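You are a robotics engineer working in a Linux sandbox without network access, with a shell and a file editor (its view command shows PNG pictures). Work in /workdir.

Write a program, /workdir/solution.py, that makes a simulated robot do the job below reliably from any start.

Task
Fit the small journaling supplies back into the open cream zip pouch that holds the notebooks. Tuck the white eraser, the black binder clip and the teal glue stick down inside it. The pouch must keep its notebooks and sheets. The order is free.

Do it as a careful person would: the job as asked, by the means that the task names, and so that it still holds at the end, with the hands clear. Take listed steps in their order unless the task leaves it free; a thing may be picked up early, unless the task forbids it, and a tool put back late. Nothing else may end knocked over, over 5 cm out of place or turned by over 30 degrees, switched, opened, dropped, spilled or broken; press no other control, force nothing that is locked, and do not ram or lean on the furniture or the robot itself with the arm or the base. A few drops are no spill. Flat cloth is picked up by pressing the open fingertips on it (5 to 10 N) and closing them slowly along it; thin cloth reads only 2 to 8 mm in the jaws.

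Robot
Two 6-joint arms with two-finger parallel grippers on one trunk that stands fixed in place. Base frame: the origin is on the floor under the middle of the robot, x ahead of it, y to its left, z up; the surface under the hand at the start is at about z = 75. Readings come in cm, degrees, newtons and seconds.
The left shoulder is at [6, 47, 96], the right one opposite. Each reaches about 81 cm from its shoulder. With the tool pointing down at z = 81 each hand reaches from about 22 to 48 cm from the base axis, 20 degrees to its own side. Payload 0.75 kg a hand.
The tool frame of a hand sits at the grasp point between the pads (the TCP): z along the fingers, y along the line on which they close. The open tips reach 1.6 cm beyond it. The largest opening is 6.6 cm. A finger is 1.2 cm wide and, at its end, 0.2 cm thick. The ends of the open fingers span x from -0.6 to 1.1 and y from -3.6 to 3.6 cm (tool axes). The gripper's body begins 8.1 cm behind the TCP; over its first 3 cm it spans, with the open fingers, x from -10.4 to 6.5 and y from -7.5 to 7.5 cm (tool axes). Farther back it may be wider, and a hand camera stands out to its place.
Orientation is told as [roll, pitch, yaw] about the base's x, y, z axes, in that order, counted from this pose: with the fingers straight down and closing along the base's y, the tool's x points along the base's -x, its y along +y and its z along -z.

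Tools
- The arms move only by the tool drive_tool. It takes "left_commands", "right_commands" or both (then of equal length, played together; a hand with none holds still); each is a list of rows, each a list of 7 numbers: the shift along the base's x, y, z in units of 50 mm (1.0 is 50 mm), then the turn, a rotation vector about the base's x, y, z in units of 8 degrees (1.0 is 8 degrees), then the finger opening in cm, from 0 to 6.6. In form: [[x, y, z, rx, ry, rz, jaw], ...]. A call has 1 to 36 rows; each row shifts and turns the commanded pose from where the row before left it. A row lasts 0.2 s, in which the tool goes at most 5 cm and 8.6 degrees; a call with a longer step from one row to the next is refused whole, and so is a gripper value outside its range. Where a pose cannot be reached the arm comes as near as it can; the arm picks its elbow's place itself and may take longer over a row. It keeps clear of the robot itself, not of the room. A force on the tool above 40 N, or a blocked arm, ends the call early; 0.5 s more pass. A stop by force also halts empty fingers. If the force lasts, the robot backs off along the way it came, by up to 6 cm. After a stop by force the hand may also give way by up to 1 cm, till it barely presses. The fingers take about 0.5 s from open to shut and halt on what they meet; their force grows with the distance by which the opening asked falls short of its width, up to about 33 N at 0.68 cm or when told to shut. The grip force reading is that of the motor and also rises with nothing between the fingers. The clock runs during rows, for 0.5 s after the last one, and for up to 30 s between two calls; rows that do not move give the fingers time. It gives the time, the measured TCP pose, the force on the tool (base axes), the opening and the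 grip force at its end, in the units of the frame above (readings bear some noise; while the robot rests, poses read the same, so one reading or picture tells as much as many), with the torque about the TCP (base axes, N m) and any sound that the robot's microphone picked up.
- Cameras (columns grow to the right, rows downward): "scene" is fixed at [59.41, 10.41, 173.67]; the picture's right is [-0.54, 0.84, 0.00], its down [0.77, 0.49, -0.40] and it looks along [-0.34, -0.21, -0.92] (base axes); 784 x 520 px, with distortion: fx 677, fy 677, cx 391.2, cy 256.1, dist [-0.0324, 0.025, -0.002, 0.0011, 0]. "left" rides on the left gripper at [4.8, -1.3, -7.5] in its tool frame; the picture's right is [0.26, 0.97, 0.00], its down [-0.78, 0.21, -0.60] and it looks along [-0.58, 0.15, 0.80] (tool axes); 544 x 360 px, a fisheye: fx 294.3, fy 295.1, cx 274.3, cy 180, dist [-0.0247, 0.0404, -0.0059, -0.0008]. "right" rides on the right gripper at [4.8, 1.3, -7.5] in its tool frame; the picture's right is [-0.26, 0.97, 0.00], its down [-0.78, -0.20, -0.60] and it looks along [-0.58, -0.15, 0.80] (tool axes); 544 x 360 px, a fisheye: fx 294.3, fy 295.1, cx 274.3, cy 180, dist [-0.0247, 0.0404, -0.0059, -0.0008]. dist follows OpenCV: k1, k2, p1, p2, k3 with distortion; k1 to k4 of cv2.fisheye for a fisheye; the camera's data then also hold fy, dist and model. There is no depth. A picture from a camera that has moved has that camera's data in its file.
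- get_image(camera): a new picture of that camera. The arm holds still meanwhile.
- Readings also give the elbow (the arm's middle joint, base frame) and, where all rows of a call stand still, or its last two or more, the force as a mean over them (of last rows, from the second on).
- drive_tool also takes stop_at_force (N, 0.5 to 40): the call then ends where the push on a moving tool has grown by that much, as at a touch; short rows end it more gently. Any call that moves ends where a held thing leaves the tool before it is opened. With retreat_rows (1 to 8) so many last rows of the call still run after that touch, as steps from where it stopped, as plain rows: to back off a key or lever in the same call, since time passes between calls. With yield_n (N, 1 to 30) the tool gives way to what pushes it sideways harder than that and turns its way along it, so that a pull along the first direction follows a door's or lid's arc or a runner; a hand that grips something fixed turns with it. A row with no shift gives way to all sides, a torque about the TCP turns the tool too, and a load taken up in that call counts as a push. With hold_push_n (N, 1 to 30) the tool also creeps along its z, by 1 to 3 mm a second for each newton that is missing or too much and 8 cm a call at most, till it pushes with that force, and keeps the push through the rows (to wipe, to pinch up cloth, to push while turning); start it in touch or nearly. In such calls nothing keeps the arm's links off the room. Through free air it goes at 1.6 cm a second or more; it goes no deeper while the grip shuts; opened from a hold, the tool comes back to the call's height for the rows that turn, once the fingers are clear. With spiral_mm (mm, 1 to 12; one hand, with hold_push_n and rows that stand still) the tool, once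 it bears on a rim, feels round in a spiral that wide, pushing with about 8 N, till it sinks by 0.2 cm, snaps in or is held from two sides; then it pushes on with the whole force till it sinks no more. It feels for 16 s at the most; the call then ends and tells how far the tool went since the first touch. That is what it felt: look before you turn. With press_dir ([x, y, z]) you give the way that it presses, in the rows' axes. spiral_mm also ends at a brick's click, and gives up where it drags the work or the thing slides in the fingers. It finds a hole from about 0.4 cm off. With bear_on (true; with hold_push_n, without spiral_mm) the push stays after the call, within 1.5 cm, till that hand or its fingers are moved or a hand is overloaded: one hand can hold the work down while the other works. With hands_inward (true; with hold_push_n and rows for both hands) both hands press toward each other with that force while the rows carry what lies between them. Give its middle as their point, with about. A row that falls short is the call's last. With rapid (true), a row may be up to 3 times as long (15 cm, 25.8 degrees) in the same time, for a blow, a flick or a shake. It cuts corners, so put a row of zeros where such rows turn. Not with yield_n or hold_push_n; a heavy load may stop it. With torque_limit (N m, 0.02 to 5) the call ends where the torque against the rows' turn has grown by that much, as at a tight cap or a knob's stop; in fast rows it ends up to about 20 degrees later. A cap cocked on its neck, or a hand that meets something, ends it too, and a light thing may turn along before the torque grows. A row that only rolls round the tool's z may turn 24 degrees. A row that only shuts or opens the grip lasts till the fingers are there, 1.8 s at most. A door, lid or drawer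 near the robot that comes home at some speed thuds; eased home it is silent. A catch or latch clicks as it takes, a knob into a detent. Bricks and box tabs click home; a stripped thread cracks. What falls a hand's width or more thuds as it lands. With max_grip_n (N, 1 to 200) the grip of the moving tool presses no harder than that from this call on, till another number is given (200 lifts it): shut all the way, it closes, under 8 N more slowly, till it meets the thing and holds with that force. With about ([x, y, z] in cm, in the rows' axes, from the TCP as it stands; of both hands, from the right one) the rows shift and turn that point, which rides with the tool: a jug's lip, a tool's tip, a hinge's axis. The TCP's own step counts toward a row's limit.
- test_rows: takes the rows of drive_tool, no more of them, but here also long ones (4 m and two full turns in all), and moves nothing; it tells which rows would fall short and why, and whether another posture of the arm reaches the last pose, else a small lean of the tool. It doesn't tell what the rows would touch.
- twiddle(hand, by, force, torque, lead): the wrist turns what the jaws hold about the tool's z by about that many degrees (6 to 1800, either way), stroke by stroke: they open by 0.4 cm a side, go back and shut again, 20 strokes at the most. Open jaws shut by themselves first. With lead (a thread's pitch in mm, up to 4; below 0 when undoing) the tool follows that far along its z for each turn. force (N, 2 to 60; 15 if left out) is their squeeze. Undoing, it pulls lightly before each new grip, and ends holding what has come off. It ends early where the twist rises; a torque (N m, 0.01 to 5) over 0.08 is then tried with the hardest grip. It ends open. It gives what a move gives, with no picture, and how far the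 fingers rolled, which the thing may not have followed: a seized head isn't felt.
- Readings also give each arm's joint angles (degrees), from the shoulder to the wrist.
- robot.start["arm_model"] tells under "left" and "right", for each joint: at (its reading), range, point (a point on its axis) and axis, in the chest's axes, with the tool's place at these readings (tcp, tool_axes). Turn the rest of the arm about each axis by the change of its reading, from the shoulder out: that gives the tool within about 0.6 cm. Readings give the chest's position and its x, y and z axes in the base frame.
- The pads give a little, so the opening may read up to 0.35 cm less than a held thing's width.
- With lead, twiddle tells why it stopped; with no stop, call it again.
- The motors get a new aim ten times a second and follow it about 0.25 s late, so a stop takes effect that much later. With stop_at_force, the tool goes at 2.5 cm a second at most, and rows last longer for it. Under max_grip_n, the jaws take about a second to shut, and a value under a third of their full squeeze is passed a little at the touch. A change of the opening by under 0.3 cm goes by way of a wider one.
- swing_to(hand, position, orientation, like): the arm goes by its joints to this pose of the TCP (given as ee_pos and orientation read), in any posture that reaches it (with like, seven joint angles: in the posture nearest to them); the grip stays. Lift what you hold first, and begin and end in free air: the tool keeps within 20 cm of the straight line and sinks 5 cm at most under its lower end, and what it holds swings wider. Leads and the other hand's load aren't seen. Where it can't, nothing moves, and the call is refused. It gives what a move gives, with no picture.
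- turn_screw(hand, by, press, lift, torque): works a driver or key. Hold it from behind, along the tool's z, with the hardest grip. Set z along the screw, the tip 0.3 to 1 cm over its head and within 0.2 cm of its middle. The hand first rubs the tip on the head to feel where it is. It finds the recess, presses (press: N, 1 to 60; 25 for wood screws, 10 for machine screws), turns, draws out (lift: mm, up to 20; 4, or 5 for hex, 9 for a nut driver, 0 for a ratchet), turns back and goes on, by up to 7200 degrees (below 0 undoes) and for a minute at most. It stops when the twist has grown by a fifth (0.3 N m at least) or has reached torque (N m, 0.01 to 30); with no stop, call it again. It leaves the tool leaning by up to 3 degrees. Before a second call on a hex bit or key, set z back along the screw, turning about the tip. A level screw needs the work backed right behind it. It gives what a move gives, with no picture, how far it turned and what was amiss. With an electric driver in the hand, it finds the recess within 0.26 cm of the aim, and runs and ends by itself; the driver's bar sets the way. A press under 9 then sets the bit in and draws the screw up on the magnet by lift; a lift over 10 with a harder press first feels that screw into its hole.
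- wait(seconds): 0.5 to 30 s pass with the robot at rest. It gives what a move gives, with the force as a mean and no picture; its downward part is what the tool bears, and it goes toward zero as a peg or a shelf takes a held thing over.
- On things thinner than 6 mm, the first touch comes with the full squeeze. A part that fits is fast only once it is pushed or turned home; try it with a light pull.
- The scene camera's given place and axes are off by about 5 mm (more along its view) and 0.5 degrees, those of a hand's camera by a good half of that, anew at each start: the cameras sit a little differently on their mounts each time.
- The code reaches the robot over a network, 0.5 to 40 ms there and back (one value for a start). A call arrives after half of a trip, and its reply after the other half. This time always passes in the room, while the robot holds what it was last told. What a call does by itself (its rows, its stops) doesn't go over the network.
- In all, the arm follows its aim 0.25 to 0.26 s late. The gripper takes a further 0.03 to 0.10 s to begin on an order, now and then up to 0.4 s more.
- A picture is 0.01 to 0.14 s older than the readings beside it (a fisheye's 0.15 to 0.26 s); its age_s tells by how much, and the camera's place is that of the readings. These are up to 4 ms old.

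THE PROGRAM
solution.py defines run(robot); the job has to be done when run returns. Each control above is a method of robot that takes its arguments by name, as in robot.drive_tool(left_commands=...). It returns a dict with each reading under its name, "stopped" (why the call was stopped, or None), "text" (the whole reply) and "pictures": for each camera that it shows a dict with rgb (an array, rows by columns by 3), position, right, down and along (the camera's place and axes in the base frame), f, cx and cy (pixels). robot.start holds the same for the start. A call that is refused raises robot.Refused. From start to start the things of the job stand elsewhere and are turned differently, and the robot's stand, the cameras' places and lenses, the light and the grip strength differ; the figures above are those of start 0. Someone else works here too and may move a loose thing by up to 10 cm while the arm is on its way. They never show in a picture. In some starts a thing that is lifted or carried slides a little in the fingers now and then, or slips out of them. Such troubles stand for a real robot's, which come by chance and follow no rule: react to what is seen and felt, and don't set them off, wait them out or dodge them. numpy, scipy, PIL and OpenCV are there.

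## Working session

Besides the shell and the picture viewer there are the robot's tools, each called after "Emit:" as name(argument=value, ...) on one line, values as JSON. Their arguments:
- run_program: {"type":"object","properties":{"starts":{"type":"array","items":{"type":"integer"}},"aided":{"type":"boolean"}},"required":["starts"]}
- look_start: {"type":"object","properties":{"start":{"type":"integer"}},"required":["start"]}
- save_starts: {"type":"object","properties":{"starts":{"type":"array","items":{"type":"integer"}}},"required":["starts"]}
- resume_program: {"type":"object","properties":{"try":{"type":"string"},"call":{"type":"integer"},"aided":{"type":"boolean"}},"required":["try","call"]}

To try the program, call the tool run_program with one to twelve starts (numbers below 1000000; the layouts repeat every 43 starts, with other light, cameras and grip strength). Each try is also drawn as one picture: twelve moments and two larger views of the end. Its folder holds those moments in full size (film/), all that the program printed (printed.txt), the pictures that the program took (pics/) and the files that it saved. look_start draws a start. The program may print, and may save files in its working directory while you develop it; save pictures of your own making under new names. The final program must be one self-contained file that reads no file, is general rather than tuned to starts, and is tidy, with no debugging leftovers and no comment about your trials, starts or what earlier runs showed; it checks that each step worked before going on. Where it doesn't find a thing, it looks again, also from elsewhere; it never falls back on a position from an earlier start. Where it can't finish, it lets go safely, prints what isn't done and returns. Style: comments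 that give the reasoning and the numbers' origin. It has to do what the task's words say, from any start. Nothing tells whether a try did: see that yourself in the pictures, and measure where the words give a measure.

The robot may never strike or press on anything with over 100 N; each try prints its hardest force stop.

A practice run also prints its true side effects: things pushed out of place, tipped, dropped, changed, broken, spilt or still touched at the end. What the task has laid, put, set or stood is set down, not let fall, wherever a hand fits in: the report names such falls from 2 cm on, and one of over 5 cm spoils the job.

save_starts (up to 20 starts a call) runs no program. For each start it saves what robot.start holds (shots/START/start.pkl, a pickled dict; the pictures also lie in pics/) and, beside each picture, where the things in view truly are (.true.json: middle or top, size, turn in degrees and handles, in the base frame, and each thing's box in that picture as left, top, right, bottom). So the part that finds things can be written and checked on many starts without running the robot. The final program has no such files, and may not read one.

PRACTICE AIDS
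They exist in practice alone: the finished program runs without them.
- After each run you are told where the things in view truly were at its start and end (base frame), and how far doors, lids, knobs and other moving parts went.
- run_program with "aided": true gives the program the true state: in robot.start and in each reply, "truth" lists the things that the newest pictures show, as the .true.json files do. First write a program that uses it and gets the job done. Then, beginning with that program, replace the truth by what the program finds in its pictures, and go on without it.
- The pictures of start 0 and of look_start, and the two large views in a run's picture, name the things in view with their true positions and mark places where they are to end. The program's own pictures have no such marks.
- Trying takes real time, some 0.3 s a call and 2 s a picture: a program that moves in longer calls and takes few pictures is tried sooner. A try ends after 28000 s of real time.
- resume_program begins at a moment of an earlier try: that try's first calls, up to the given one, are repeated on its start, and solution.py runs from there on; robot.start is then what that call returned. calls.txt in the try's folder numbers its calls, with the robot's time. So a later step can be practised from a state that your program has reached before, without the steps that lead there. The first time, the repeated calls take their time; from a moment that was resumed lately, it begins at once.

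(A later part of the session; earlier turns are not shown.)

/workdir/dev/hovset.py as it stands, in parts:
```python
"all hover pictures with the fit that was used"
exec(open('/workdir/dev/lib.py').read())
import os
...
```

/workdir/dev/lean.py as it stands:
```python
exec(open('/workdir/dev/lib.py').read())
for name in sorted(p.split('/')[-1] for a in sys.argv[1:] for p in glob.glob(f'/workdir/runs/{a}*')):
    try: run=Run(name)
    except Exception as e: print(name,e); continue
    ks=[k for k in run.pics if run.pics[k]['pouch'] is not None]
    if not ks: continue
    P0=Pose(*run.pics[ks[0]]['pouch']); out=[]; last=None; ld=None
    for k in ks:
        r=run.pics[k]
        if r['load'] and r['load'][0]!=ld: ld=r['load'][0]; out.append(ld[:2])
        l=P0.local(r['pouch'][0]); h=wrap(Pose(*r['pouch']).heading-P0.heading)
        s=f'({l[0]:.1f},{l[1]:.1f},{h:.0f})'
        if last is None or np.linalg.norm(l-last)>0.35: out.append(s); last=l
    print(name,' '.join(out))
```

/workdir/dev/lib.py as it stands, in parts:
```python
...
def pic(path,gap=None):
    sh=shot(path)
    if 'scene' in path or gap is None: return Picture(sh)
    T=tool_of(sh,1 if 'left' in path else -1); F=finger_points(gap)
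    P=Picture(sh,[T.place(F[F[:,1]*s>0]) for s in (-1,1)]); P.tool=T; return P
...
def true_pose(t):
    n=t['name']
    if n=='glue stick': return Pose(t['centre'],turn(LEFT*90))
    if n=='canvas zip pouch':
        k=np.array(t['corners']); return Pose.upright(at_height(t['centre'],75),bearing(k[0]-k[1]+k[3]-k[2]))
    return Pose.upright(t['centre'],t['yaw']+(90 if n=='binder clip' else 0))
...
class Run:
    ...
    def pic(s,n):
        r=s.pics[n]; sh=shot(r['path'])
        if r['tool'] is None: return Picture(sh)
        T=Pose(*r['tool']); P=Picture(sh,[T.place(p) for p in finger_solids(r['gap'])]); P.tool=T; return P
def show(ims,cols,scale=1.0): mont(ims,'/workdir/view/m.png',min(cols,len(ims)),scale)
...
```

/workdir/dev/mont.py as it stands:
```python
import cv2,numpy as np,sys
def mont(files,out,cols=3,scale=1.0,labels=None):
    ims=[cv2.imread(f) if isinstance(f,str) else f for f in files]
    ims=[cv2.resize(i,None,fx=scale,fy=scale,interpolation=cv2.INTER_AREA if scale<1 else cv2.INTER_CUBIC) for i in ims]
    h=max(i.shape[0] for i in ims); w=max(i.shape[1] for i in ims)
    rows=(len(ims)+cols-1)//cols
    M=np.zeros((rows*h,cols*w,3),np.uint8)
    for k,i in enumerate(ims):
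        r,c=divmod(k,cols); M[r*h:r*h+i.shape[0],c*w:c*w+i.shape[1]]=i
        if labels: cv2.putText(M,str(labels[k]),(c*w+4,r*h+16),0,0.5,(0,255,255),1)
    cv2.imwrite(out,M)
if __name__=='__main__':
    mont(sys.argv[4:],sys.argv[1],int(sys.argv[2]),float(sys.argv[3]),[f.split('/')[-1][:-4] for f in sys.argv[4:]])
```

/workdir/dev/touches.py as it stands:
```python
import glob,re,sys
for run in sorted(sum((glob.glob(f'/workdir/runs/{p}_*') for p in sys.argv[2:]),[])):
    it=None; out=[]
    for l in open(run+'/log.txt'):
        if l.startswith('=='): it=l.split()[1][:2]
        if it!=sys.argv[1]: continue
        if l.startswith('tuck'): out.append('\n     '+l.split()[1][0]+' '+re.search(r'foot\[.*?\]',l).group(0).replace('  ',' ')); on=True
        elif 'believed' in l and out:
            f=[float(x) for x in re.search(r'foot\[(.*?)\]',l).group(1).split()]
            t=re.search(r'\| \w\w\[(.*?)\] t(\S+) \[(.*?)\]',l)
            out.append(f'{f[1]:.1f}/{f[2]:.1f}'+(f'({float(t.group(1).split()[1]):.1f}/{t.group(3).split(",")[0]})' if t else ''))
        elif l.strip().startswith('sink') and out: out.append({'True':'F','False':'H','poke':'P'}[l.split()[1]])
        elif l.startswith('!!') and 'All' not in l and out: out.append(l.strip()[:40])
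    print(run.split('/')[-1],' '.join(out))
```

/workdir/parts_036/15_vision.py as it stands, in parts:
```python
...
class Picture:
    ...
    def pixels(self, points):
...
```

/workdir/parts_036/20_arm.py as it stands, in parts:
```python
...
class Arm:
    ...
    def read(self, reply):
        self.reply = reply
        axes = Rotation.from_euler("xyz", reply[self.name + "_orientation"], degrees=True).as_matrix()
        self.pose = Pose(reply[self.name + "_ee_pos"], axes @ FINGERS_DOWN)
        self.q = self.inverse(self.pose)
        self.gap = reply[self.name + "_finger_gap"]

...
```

```bash
cd /workdir; python dev/touches.py er 037 | cut -c1-400; python dev/touches.py bi 037 | cut -c1-400; python dev/lean.py 037; grep -E "on books|STROKE|stroke" runs/037_*/log.txt
```

```text
037_start140 
     r foot[-3.8 0.  4.7] 0.7/87.8(0.5/87.5) 0.4/88.1(0.5/87.7) H 0.1/86.2(0.2/85.9) -0.0/86.4(0.1/86.0) 0.2/87.1(0.2/86.7) -3.4/86.4(-3.3/86.0) F -3.6/85.1(-3.4/84.7) F -3.3/82.0(-3.1/81.7)
037_start148 
     r foot[-4.3 0.1 4.3] 1.0/87.5(0.6/87.4) 0.3/88.2(0.0/88.1) H 0.1/85.8(-0.2/85.9) 0.0/86.1(-0.1/86.2) -3.1/86.0(-3.5/86.0) F -3.4/84.3(-3.6/84.3) F -3.1/81.9(-3.3/81.8)
037_start168 
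     r foot[-4.2 0.  3.7] 0.6/87.8(1.1/86.8) 0.4/88.1(0.8/86.9) H 0.2/87.1(0.5/85.9) 0.1/87.5(0.4/86.2) -3.7/87.5(-3.2/86.3) F -3.9/85.9(-3.5/84.8) F -3.5/83.0(-3.0/81.9)
037_start169 
     r foot[-4.1 0.3 4.2] 1.5/87.9(1.9/87.5) 0.5/88.2(0.5/87.6) H 0.3/86.4(0.3/85.9) 0.0/86.5(0.1/85.9) 0.1/86.9(0.2/86.3) -3.4/86.6(-3.2/86.1) F -3.5/85.5(-3.4/84.9) F -3.3/82.2(-3.1/81.6)
037_start170 
     l foot[-3.5 -0.1 4.1] -0.1/89.3(-0.5/89.2) -0.2/88.2(-0.5/88.1) H -0.2/85.9(-0.5/85.8) 0.0/86.5(-0.3/86.4) -3.3/85.9(-3.6/85.9) F -3.3/84.6(-3.7/84.6) F -3.0/81.9(-3.4/81.9)
037_start171 
     r foot[-4. -0.2 3.7] -0.6/89.3(-0.4/89.1) 0.4/88.1(0.8/88.0) H 0.2/85.9(0.6/85.8) -0.2/86.1(0.3/86.1) -0.0/86.7(0.4/86.7) -3.3/86.1(-2.9/86.0) F -3.4/84.7(-3.1/84.6) F -3.1/81.8(-2.7/81.7)
037_start172 
     r foot[-3.7 -0.1 4.3] -0.2/89.0(-0.3/88.7) 0.4/88.3(0.4/87.8) H 0.3/86.4(0.2/85.9) 0.0/86.4(0.1/85.9) 0.1/86.7(0.1/86.1) -3.4/86.4(-3.5/85.9) F -3.6/85.2(-3.6/84.7) F -3.0/82.1(-3.1/81.6)
037_start173 
     r foot[-3.8 -0.4 3.7] 1.4/88.7(1.6/88.4) 0.4/88.2(0.7/87.9) H 0.0/86.1(0.5/85.9) 0.1/86.5(0.4/86.3) -3.4/86.3(-3.1/85.9) F -3.6/84.7(-3.4/84.3) F -3.1/82.5(-2.8/82.1)
037_start175 
     r foot[-3.6 -0.2 4.9] 0.8/88.5(0.9/88.7) 0.3/88.2(0.7/88.4) H -0.0/85.7(0.4/85.9) -0.1/86.2(0.3/86.4) -3.2/86.0(-2.9/86.2) F -3.6/84.0(-3.4/84.1) F -3.0/81.4(-2.7/81.5)
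037_start176 
     r foot[-3.4 0.3 4.4] 0.2/89.0(0.4/89.1) 0.5/88.2(0.9/88.3) H 0.1/85.7(0.5/85.9) 0.1/86.2(0.5/86.3) -3.3/85.9(-2.8/86.0) F -3.4/84.3(-3.0/84.5) F -3.0/81.9(-2.5/82.1)
037_start177 
     r foot[-3.1 -0.1 5. ] 1.5/88.0(1.6/87.4) 0.3/88.3(0.3/87.3) H 0.1/86.9(0.1/85.9) -0.0/86.9(0.0/85.9) 0.1/87.5(0.0/86.5) -3.5/87.0(-3.6/85.8) F -3.7/85.8(-3.8/84.6) F -3.4/82.7(-3.5/81.5) P -3.2/85.1(-3.1/75.5) F -3.1/82.8(-3.1/75.4)
037_start178 
     r foot[-3.5 -0.2 4.1] 1.5/89.2(2.0/88.1) 0.4/88.0(1.0/86.7) H 0.1/87.1(0.7/85.9) 0.0/87.5(0.6/86.2) -3.6/87.3(-3.1/86.0) F -3.9/85.7(-3.3/84.5) F -3.3/83.5(-2.6/82.3)
037_start140 
     r foot[-3.1 0.1 3.4] 0.2/88.6(0.4/88.1) 0.3/88.2(0.6/87.7) H 0.0/85.6(0.3/85.1) -0.1/86.0(0.2/85.5) -2.9/86.0(-0.8/85.5) H -3.2/85.2(-1.0/84.7) -3.3/85.5(-1.1/85.0) -3.3/85.6(-1.1/85.1) -3.1/86.0(-1.0/85.5) H -3.3/85.1(-1.1/84.7) -3.4/85.3(-1.3/84.8) -3.4/85.8(-1.2/85.3) -3.8/85.7(-1.7/85.2) H -4.0/84.8(-1.8/84.4) -4.1/85.2(-1.9/84.8) -3.9/85.6(-1.7/85.1) H -4.3/84.7(-2.1/84.2) -4.2/85.0(-0.7
037_start148 
     l foot[-3.2 -0.1 3.9] -2.0/88.7(-2.3/88.3) -0.1/88.1(-0.3/87.6) H 0.2/86.1(-0.1/85.6) 0.3/86.4(0.1/86.0) -2.8/86.4(-3.1/85.9) F -2.8/84.8(-3.1/84.4) F -2.4/83.0(-2.7/82.5) P -2.3/85.2(-3.3/76.2) F -2.1/82.8(-3.3/76.2)
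037_start168 
     r foot[-3.8 0.  4.1] 0.2/88.0(-0.1/87.3) 0.4/88.2(0.1/87.6) H 0.0/86.2(-0.2/85.6) -0.0/86.3(-0.3/85.7) 0.0/86.6(-0.2/86.0) -3.0/86.6(-3.2/86.0) F -3.3/85.0(-3.5/84.5) F -2.5/82.8(-2.7/82.3) P -2.5/84.8(-3.1/82.3) F -2.6/82.5(-3.5/81.9)
037_start169 
     r foot[-3.  0.5 3.8] 1.3/88.8(1.5/87.5) 0.4/88.3(0.6/86.8) H 0.2/86.9(0.4/85.5) 0.1/86.9(0.3/85.5) 0.2/87.2(0.4/85.8) -3.2/87.1(-2.9/85.7) F -3.4/86.0(-3.1/84.7) F -2.9/84.0(-2.6/82.6) P -2.7/86.5(-3.5/81.5) F -2.7/84.1(-3.7/81.4)
037_start170 
     l foot[-3.3 -0.2 3.9] -0.6/89.5(-0.5/89.3) -0.2/88.2(-0.1/88.0) H -0.1/86.0(-0.0/85.7) 0.1/86.7(0.1/86.4) -2.9/86.4(-2.9/86.2) F -2.8/84.9(-2.7/84.7) F -2.3/82.4(-2.2/82.2) P -2.5/85.1(-2.4/81.5) F -2.2/82.3(-2.3/81.1)
037_start171 
     r foot[-3.2 -0.5 4.3] 0.3/89.1(-0.1/90.0) 0.3/88.1(0.0/89.0) H -0.1/84.8(-0.2/85.9) -0.2/85.3(-0.3/86.3) -2.6/85.1(-2.9/86.0) H -2.7/84.3(-3.1/85.2) -2.9/84.7(-3.2/85.7) -3.1/84.7(-3.5/85.7) F -3.2/83.3(-3.6/84.2) F -2.6/81.5(-3.0/82.4) P -2.3/83.6(-3.2/74.6) F -2.5/81.4(-3.2/74.4)
037_start172 
     r foot[-3. -0.  4.5] -0.0/88.8(-0.4/89.0) 0.5/88.1(0.0/88.3) H 0.2/85.6(-0.2/85.8) -0.1/85.9(-0.4/86.1) 0.0/86.2(-0.3/86.4) -2.9/85.8(-3.4/85.7) F -3.1/84.7(-3.7/84.6) F -2.5/82.1(-3.0/81.9) P -2.2/84.3(-3.2/74.7) F -2.2/81.9(-3.2/74.7)
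037_start173 
     r foot[-3.2 -0.2 3.7] 0.4/89.0(0.5/88.2) 0.3/88.1(0.5/87.4) H 0.1/86.3(0.4/85.5) -0.0/86.9(0.2/86.1) -3.1/86.6(-2.9/85.7) F -3.4/85.0(-3.2/84.1) F -2.5/83.5(-2.3/82.7) P -2.3/85.8(-3.3/74.8) F -2.4/83.4(-3.3/74.8)
037_start175 
     r foot[-3.1 -0.2 4.5] 0.9/88.6(0.6/89.5) 0.4/88.1(0.2/89.0) H 0.0/85.0(-0.1/85.8) -0.0/85.4(-0.3/86.2) -2.7/85.2(-3.1/86.0) F -2.9/83.9(-3.2/84.7) F -2.4/81.5(-2.8/82.3) P -2.1/83.6(-3.1/79.2) F -2.4/81.1(-3.1/78.4)
037_start176 
     r foot[-3.3 0.3 4.1] 0.8/88.6(0.6/88.8) 0.3/88.2(0.3/88.3) H 0.0/85.6(-0.0/85.8) -0.1/85.9(-0.1/86.0) -0.1/86.2(-0.1/86.3) -2.9/86.0(-3.0/86.2) F -3.2/84.4(-3.3/84.6) F -2.4/82.1(-2.5/82.4) P -2.2/84.2(-3.5/80.9) F -2.3/82.1(-3.5/80.9)
037_start177 
     r foot[-3.8 0.  3.8] 1.4/88.3(1.2/88.0) 0.2/88.1(0.2/87.8) H 0.1/85.8(0.1/85.6) -0.0/85.9(-0.0/85.8) -0.0/86.2(-0.0/86.1) -2.9/86.1(-3.0/85.8) F -3.0/85.0(-3.1/84.6) F -2.5/82.4(-2.7/81.4) P -2.5/84.3(-3.1/81.0) F -2.5/82.3(-3.2/80.4)
037_start178 
     r foot[-3.4 -0.1 3.7] 0.1/89.1(0.4/88.8) 0.3/88.1(0.5/87.8) H -0.1/86.2(0.2/85.8) -0.3/86.4(0.1/86.0) -0.2/86.6(0.0/86.2) -3.0/86.4(-2.7/86.1) F -3.3/85.0(-3.0/84.7) F -2.6/82.9(-2.3/82.6) P -2.3/84.9(-3.4/76.8) F -2.5/82.6(-3.4/76.8)
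037_start140 (0.0,0.0,0) gl (1.0,-0.4,3) er (0.2,-0.5,3) bi
037_start148 (0.0,0.0,0) gl er (0.0,-0.5,1) bi
037_start168 (0.0,0.0,0) gl (0.9,-0.1,-0) er (0.1,-0.3,0) bi
037_start169 (0.0,0.0,0) gl (-0.6,-0.9,-0) (0.2,-0.3,-1) er (-0.3,-0.4,1) bi
037_start170 (0.0,0.0,0) gl (0.9,-0.2,1) er (0.6,-0.6,1) bi
037_start171 (0.0,0.0,0) gl er (-0.3,-0.3,1) bi
037_start172 (0.0,0.0,0) gl (0.5,-0.1,-0) er bi (0.4,-0.8,4)
037_start173 (0.0,0.0,0) gl (0.0,-0.4,0) er bi
037_start175 (0.0,0.0,0) gl er (-0.4,-0.3,-1) bi
037_start176 (0.0,0.0,0) gl er bi (-0.4,-0.5,4)
037_start177 (0.0,0.0,0) gl er (-0.2,-0.6,2) bi
037_start178 (0.0,0.0,0) gl er bi
runs/037_start148/log.txt:  on books False
runs/037_start168/log.txt:  on books False
runs/037_start169/log.txt:  on books False
runs/037_start170/log.txt:  on books False
runs/037_start171/log.txt:  on books False
runs/037_start172/log.txt:  on books False
runs/037_start173/log.txt:  on books False
runs/037_start175/log.txt:  on books False
runs/037_start176/log.txt:  on books False
runs/037_start177/log.txt:  on books False
runs/037_start178/log.txt:  on books False
```

```bash
cd /workdir && sed -n '/== binder clip/,$p' runs/037_start140/log.txt | cut -c1-220 | tail -70; echo; tail -22 runs/037_start168/log.txt | cut -c1-220
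```

```text
  295_right take bi q0.44 r0.64 v1.00 d[0.6 0.2 0.4] w[1. 4. 2.]
  297_right take bi q0.48 r0.82 v1.00 d[0.1 0.1 0.1] w[ 0.  2. -0.]
  299_right take bi q0.42 r0.74 v1.00 d[-0.   0.  -0.1] w[-0.  2.  1.]
   sink True
  taken gap 3.1 foot[ 4.5 -0.  -0.4] tilt-104
set_down [ 41. -18.  77.]
   sink False
== binder clip t=459.6
  322_scene find_pouch ca q0.53 r0.00 v1.00 d[-0.1 -0.  -0. ] w[ 0. -0.  0.]
  322_scene cand bi 0.38/0.57@[ 42 -18]* true [41.9, -18.2, 75.8] -95.0
  325_right cand bi 0.38/0.45@[ 41 -18]* true [41.9, -18.2, 75.8] -95.0
  322_scene sharpened bi q0.38 r0.55 v1.00 d[0.7 0.2 0. ] w[0. 0. 3.]
  located [ 42.2 -18.   75.8] -6
take right hd-6 tilt38 open6.6 cost0.0 comfort35 q[ 55.  33. 115. -72.  34. 124.]
  328_right take bi q0.54 r0.62 v1.00 d[-1.1 -0.8 -0.3] w[ 2.  1. -0.]
  328_right take bi q0.43 r0.63 v0.94 d[ 0.4 -0.  -0.1] w[ 1.  0. -2.]
  330_right take bi q0.55 r0.57 v1.00 d[ 0.2 -0.2  0.2] w[-1. -1. -2.]
  332_right take bi q0.54 r0.57 v1.00 d[-0.   0.   0.1] w[0. 0. 0.]
   sink False
  taken gap 3.1 foot[-3.3  0.   3.9] tilt51
  343_right sight_pouch ca q0.50 r0.00 v0.79 d[ 0.7 -0.2  0.8] w[ 1.  3. -2.]
  345_right sight_pouch ca q0.49 r0.00 v0.94 d[ 0.1 -0.4  0. ] w[ 1.  0. -0.]
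  347_right check_load foot[-3.1  0.1  3.4] tilt52 lean-1
tuck right q[34. 46. 57. 48. 40. 93.] tilt52 foot[-3.1  0.1  3.4]
   believed centre[-4.1  0.2 91.1] foot[-3.3  0.2 88.6] | bi[-4.6  0.4 91.1] t89 [88.1, 94.2] kr-3.8 gr-1.5 ye-0.2
   believed centre[-1.6  0.3 90.7] foot[-0.8  0.3 88.2] | bi[-2.   0.6 90.7] t89 [87.7, 93.8] kr-3.8 gr-1.5 ye-0.2
   sink False
   believed centre[-1.7  0.1 88.2] foot[-1.   0.  85.6] | bi[-2.2  0.3 88.2] t88 [85.1, 91.2] kr-3.8 gr-1.6 ye-0.2
   hop
   believed centre[-1.8  0.  88.5] foot[-1.1 -0.1 86. ] | bi[-2.2  0.2 88.5] t87 [85.5, 91.6] kr-3.8 gr-1.6 ye-0.2
  true pouch [62.2 -2.3  0. ] -7
   believed centre[-2.  -2.9 88.5] foot[-1.2 -2.9 86. ] | bi[-2.6 -0.8 88.5] t89 [85.5, 91.6] kr-3.4 gr-1.3 ye0.1
   sink False
   believed centre[-1.9 -3.2 87.7] foot[-1.2 -3.2 85.2] | bi[-2.6 -1.  87.8] t89 [84.7, 90.8] kr-3.6 gr-1.5 ye-0.2
   hop
   believed centre[-2.  -3.3 88. ] foot[-1.3 -3.3 85.5] | bi[-2.7 -1.1 88. ] t89 [85.0, 91.1] kr-3.7 gr-1.6 ye-0.3
   hop
   believed centre[-2.  -3.3 88.1] foot[-1.3 -3.3 85.6] | bi[-2.7 -1.1 88.1] t89 [85.1, 91.2] kr-3.7 gr-1.6 ye-0.3
   believed centre[-1.9 -3.1 88.5] foot[-1.1 -3.1 86. ] | bi[-2.6 -1.  88.5] t89 [85.5, 91.6] kr-3.7 gr-1.6 ye-0.3
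   sink False
   believed centre[-1.9 -3.3 87.7] foot[-1.1 -3.3 85.1] | bi[-2.6 -1.1 87.7] t89 [84.7, 90.8] kr-3.7 gr-1.6 ye-0.3
   hop
   believed centre[-2.  -3.4 87.8] foot[-1.3 -3.4 85.3] | bi[-2.7 -1.3 87.8] t89 [84.8, 90.9] kr-3.8 gr-1.7 ye-0.4
   hop
   believed centre[-2.  -3.4 88.3] foot[-1.3 -3.4 85.8] | bi[-2.7 -1.2 88.3] t89 [85.3, 91.4] kr-3.8 gr-1.7 ye-0.4
   believed centre[-1.9 -3.8 88.2] foot[-1.1 -3.8 85.7] | bi[-2.5 -1.7 88.2] t89 [85.2, 91.3] kr-3.8 gr-1.8 ye-0.4
   sink False
   believed centre[-1.9 -4.  87.4] foot[-1.2 -4.  84.8] | bi[-2.6 -1.8 87.4] t89 [84.4, 90.4] kr-4.0 gr-2.0 ye-0.7
   hop
   believed centre[-1.9 -4.1 87.8] foot[-1.2 -4.1 85.2] | bi[-2.6 -1.9 87.8] t89 [84.8, 90.9] kr-4.2 gr-2.2 ye-0.8
   believed centre[-2.  -3.9 88.1] foot[-1.2 -3.9 85.6] | bi[-2.6 -1.7 88.2] t89 [85.1, 91.2] kr-4.3 gr-2.3 ye-0.9
   sink False
   believed centre[-2.  -4.2 87.2] foot[-1.2 -4.3 84.7] | bi[-2.6 -2.1 87.3] t89 [84.2, 90.3] kr-4.4 gr-2.4 ye-1.0
   hop
  true pouch [61.8 -3.9  0. ] -13
   believed centre[-2.1 -4.2 87.6] foot[-1.4 -4.2 85. ] | bi[-2.5 -0.7 87.6] t89 [84.6, 90.7] kr-3.5 gr-1.4 ye-0.0
   believed centre[-2.1 -4.3 87.7] foot[-1.3 -4.3 85.2] | bi[-2.4 -0.8 87.7] t89 [84.7, 90.8] kr-4.0 gr-2.0 ye-0.6
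   sink True
   believed centre[-2.1 -4.6 86.3] foot[-1.4 -4.7 83.8] | bi[-2.4 -1.1 86.3] t89 [83.3, 89.4] kr-4.5 gr-2.6 ye-1.2
   sink True
  true pouch [61.5 -5.1  0. ] -12
   believed centre[-2.  -4.2 85.1] foot[-1.3 -4.2 82.6] | bi[-2.4  0.6 85.1] t89 [82.1, 88.2] kr-3.5 gr-1.5 ye-0.2
   sink poke
   hop
  true pouch [60.7 -9.6  0. ] -10
   believed centre[-1.9 -3.8 87.7] foot[-1.1 -3.8 85.1] | bi[-2.9 -7.2 77.9] t143 [75.4, 80.3] kr0.4 gr-0.3 ye-1.0
   sink True
!! TIPPED
!! pouch tipped
cpu 84

   believed centre[-1.8  0.1 88.9] foot[-1.  -0.  86.3] | bi[-1.4 -0.3 88.8] t81 [85.7, 91.8] kr-2.5 gr-1.4 ye0.0
   hop
   believed centre[-1.7  0.1 89.1] foot[-1.   0.  86.6] | bi[-1.4 -0.2 89. ] t81 [86.0, 92.1] kr-2.5 gr-1.4 ye0.0
   believed centre[-2.2 -2.9 89.1] foot[-1.3 -3.  86.6] | bi[-1.9 -3.2 89. ] t83 [86.0, 92.1] kr-2.6 gr-1.4 ye0.0
   sink True
   believed centre[-2.2 -3.2 87.6] foot[-1.4 -3.3 85. ] | bi[-2.  -3.5 87.6] t82 [84.5, 90.6] kr-2.8 gr-1.4 ye0.0
   sink True
   believed centre[-2.  -2.5 85.3] foot[-1.2 -2.5 82.8] | bi[-1.8 -2.7 85.3] t83 [82.3, 88.4] kr-2.6 gr-1.2 ye0.2
   sink poke
   hop
   believed centre[-2.1 -2.5 87.3] foot[-1.2 -2.5 84.8] | bi[-1.6 -3.1 85.5] t68 [82.3, 88.6] kr-2.9 gr-1.3 ye0.0
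   sink True
   believed centre[-2.3 -2.6 85. ] foot[-1.5 -2.6 82.5] | bi[-1.5 -3.5 84.9] t64 [81.9, 88.0] kr-2.9 gr-1.3 ye0.0
  431_scene find_pouch ca q0.50 r0.00 v1.00 d[-0.   0.  -0.1] w[-0. -0.  0.]
  on books False
  END gl[-8.  -0.2 81. ] t1 [76.2, 85.9] | er[ 3.1 -3.1 78.5] t85 [75.3, 81.7] | bi[-1.6 -3.6 84.9] t62 [81.9, 87.8] [62.3, -0.7, 80.6]
  confirm binder clip t=546.3
  434_scene find_pouch ca q0.49 r0.00 v1.00 d[ 0. -0.  0.] w[0. 0. 0.]
  434_scene cand bi 0.24/0.55@[64 -6] true [60.0, -3.8, 84.9] 176.0
  437_right cand bi  true [60.0, -3.8, 84.9] 176.0
!! All three are in the pouch.
cpu 82
```

```bash
cd /workdir && cat > /tmp/v1.py <<'E'
exec(open('/workdir/dev/lib.py').read())
ims=[]
for name in sys.argv[1:]:
    run=Run(name); ks=list(run.pics)
    i=[j for j,k in enumerate(ks) if run.pics[k]['load'] and run.pics[k]['load'][0]=='binder clip'][-1]
    for k in ks[i-3:i+1]:
        im=cv2.resize(np.uint8(run.pic(k).rgb[40:330,130:420,::-1]),(400,400),interpolation=cv2.INTER_CUBIC); cv2.putText(im,name+' '+k,(3,15),0,.5,(0,255,255)); ims.append(im)
    k=[k for k in ks[i:] if 'scene' in k][0]; P=run.pic(k); c=np.array(run.pics[k]['truth']['canvas zip pouch']['centre'])+[0,0,6]
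    a,b=P.pixels(c).astype(int); im=cv2.resize(np.uint8(P.rgb[b-70:b+70,a-70:a+70,::-1]),(400,400),interpolation=cv2.INTER_CUBIC); ims.append(im)
show(ims,5)
E
python /tmp/v1.py 037_start168 037_start170 037_start176 036_start166; grep -h "END" runs/037_*/log.txt | grep -o "bi\[[^|]*" | grep -v " t0 "
```

```text
bi[-2.1 -3.3 79.2] t82 [76.2, 82.3] [62.0, 4.1, 80.6]
bi[-1.6 -3.6 84.9] t62 [81.9, 87.8] [62.3, -0.7, 80.6]
bi[-5.1 -3.1 77.8] t90 [74.9, 80.7] [66.9, -5.8, 80.6]
bi[-0.3 -2.4 83.7] t75 [80.9, 86.5] [41.5, 47.3, 80.6]
bi[-3.2 -3.2 77.3] t89 [74.4, 80.2] [57.2, -5.8, 80.6]
bi[-1.2 -3.2 77.8] t89 [74.7, 80.9] [57.7, -16.0, 80.6]
bi[-2.5 -3.3 77.9] t84 [74.8, 80.9] [67.2, -5.8, 80.6]
bi[-1.5 -3.1 80.9] t89 [77.9, 83.8] [56.9, -5.8, 80.5]
bi[-1.6 -3.3 77.9] t84 [74.9, 80.9] [57.1, -5.8, 80.6]
bi[-3.8 -3.2 80.2] t89 [77.1, 83.3] [66.8, -15.9, 80.6]
bi[-1.7 -3.4 78.3] t84 [75.3, 81.4] [57.1, -5.7, 80.6]
```

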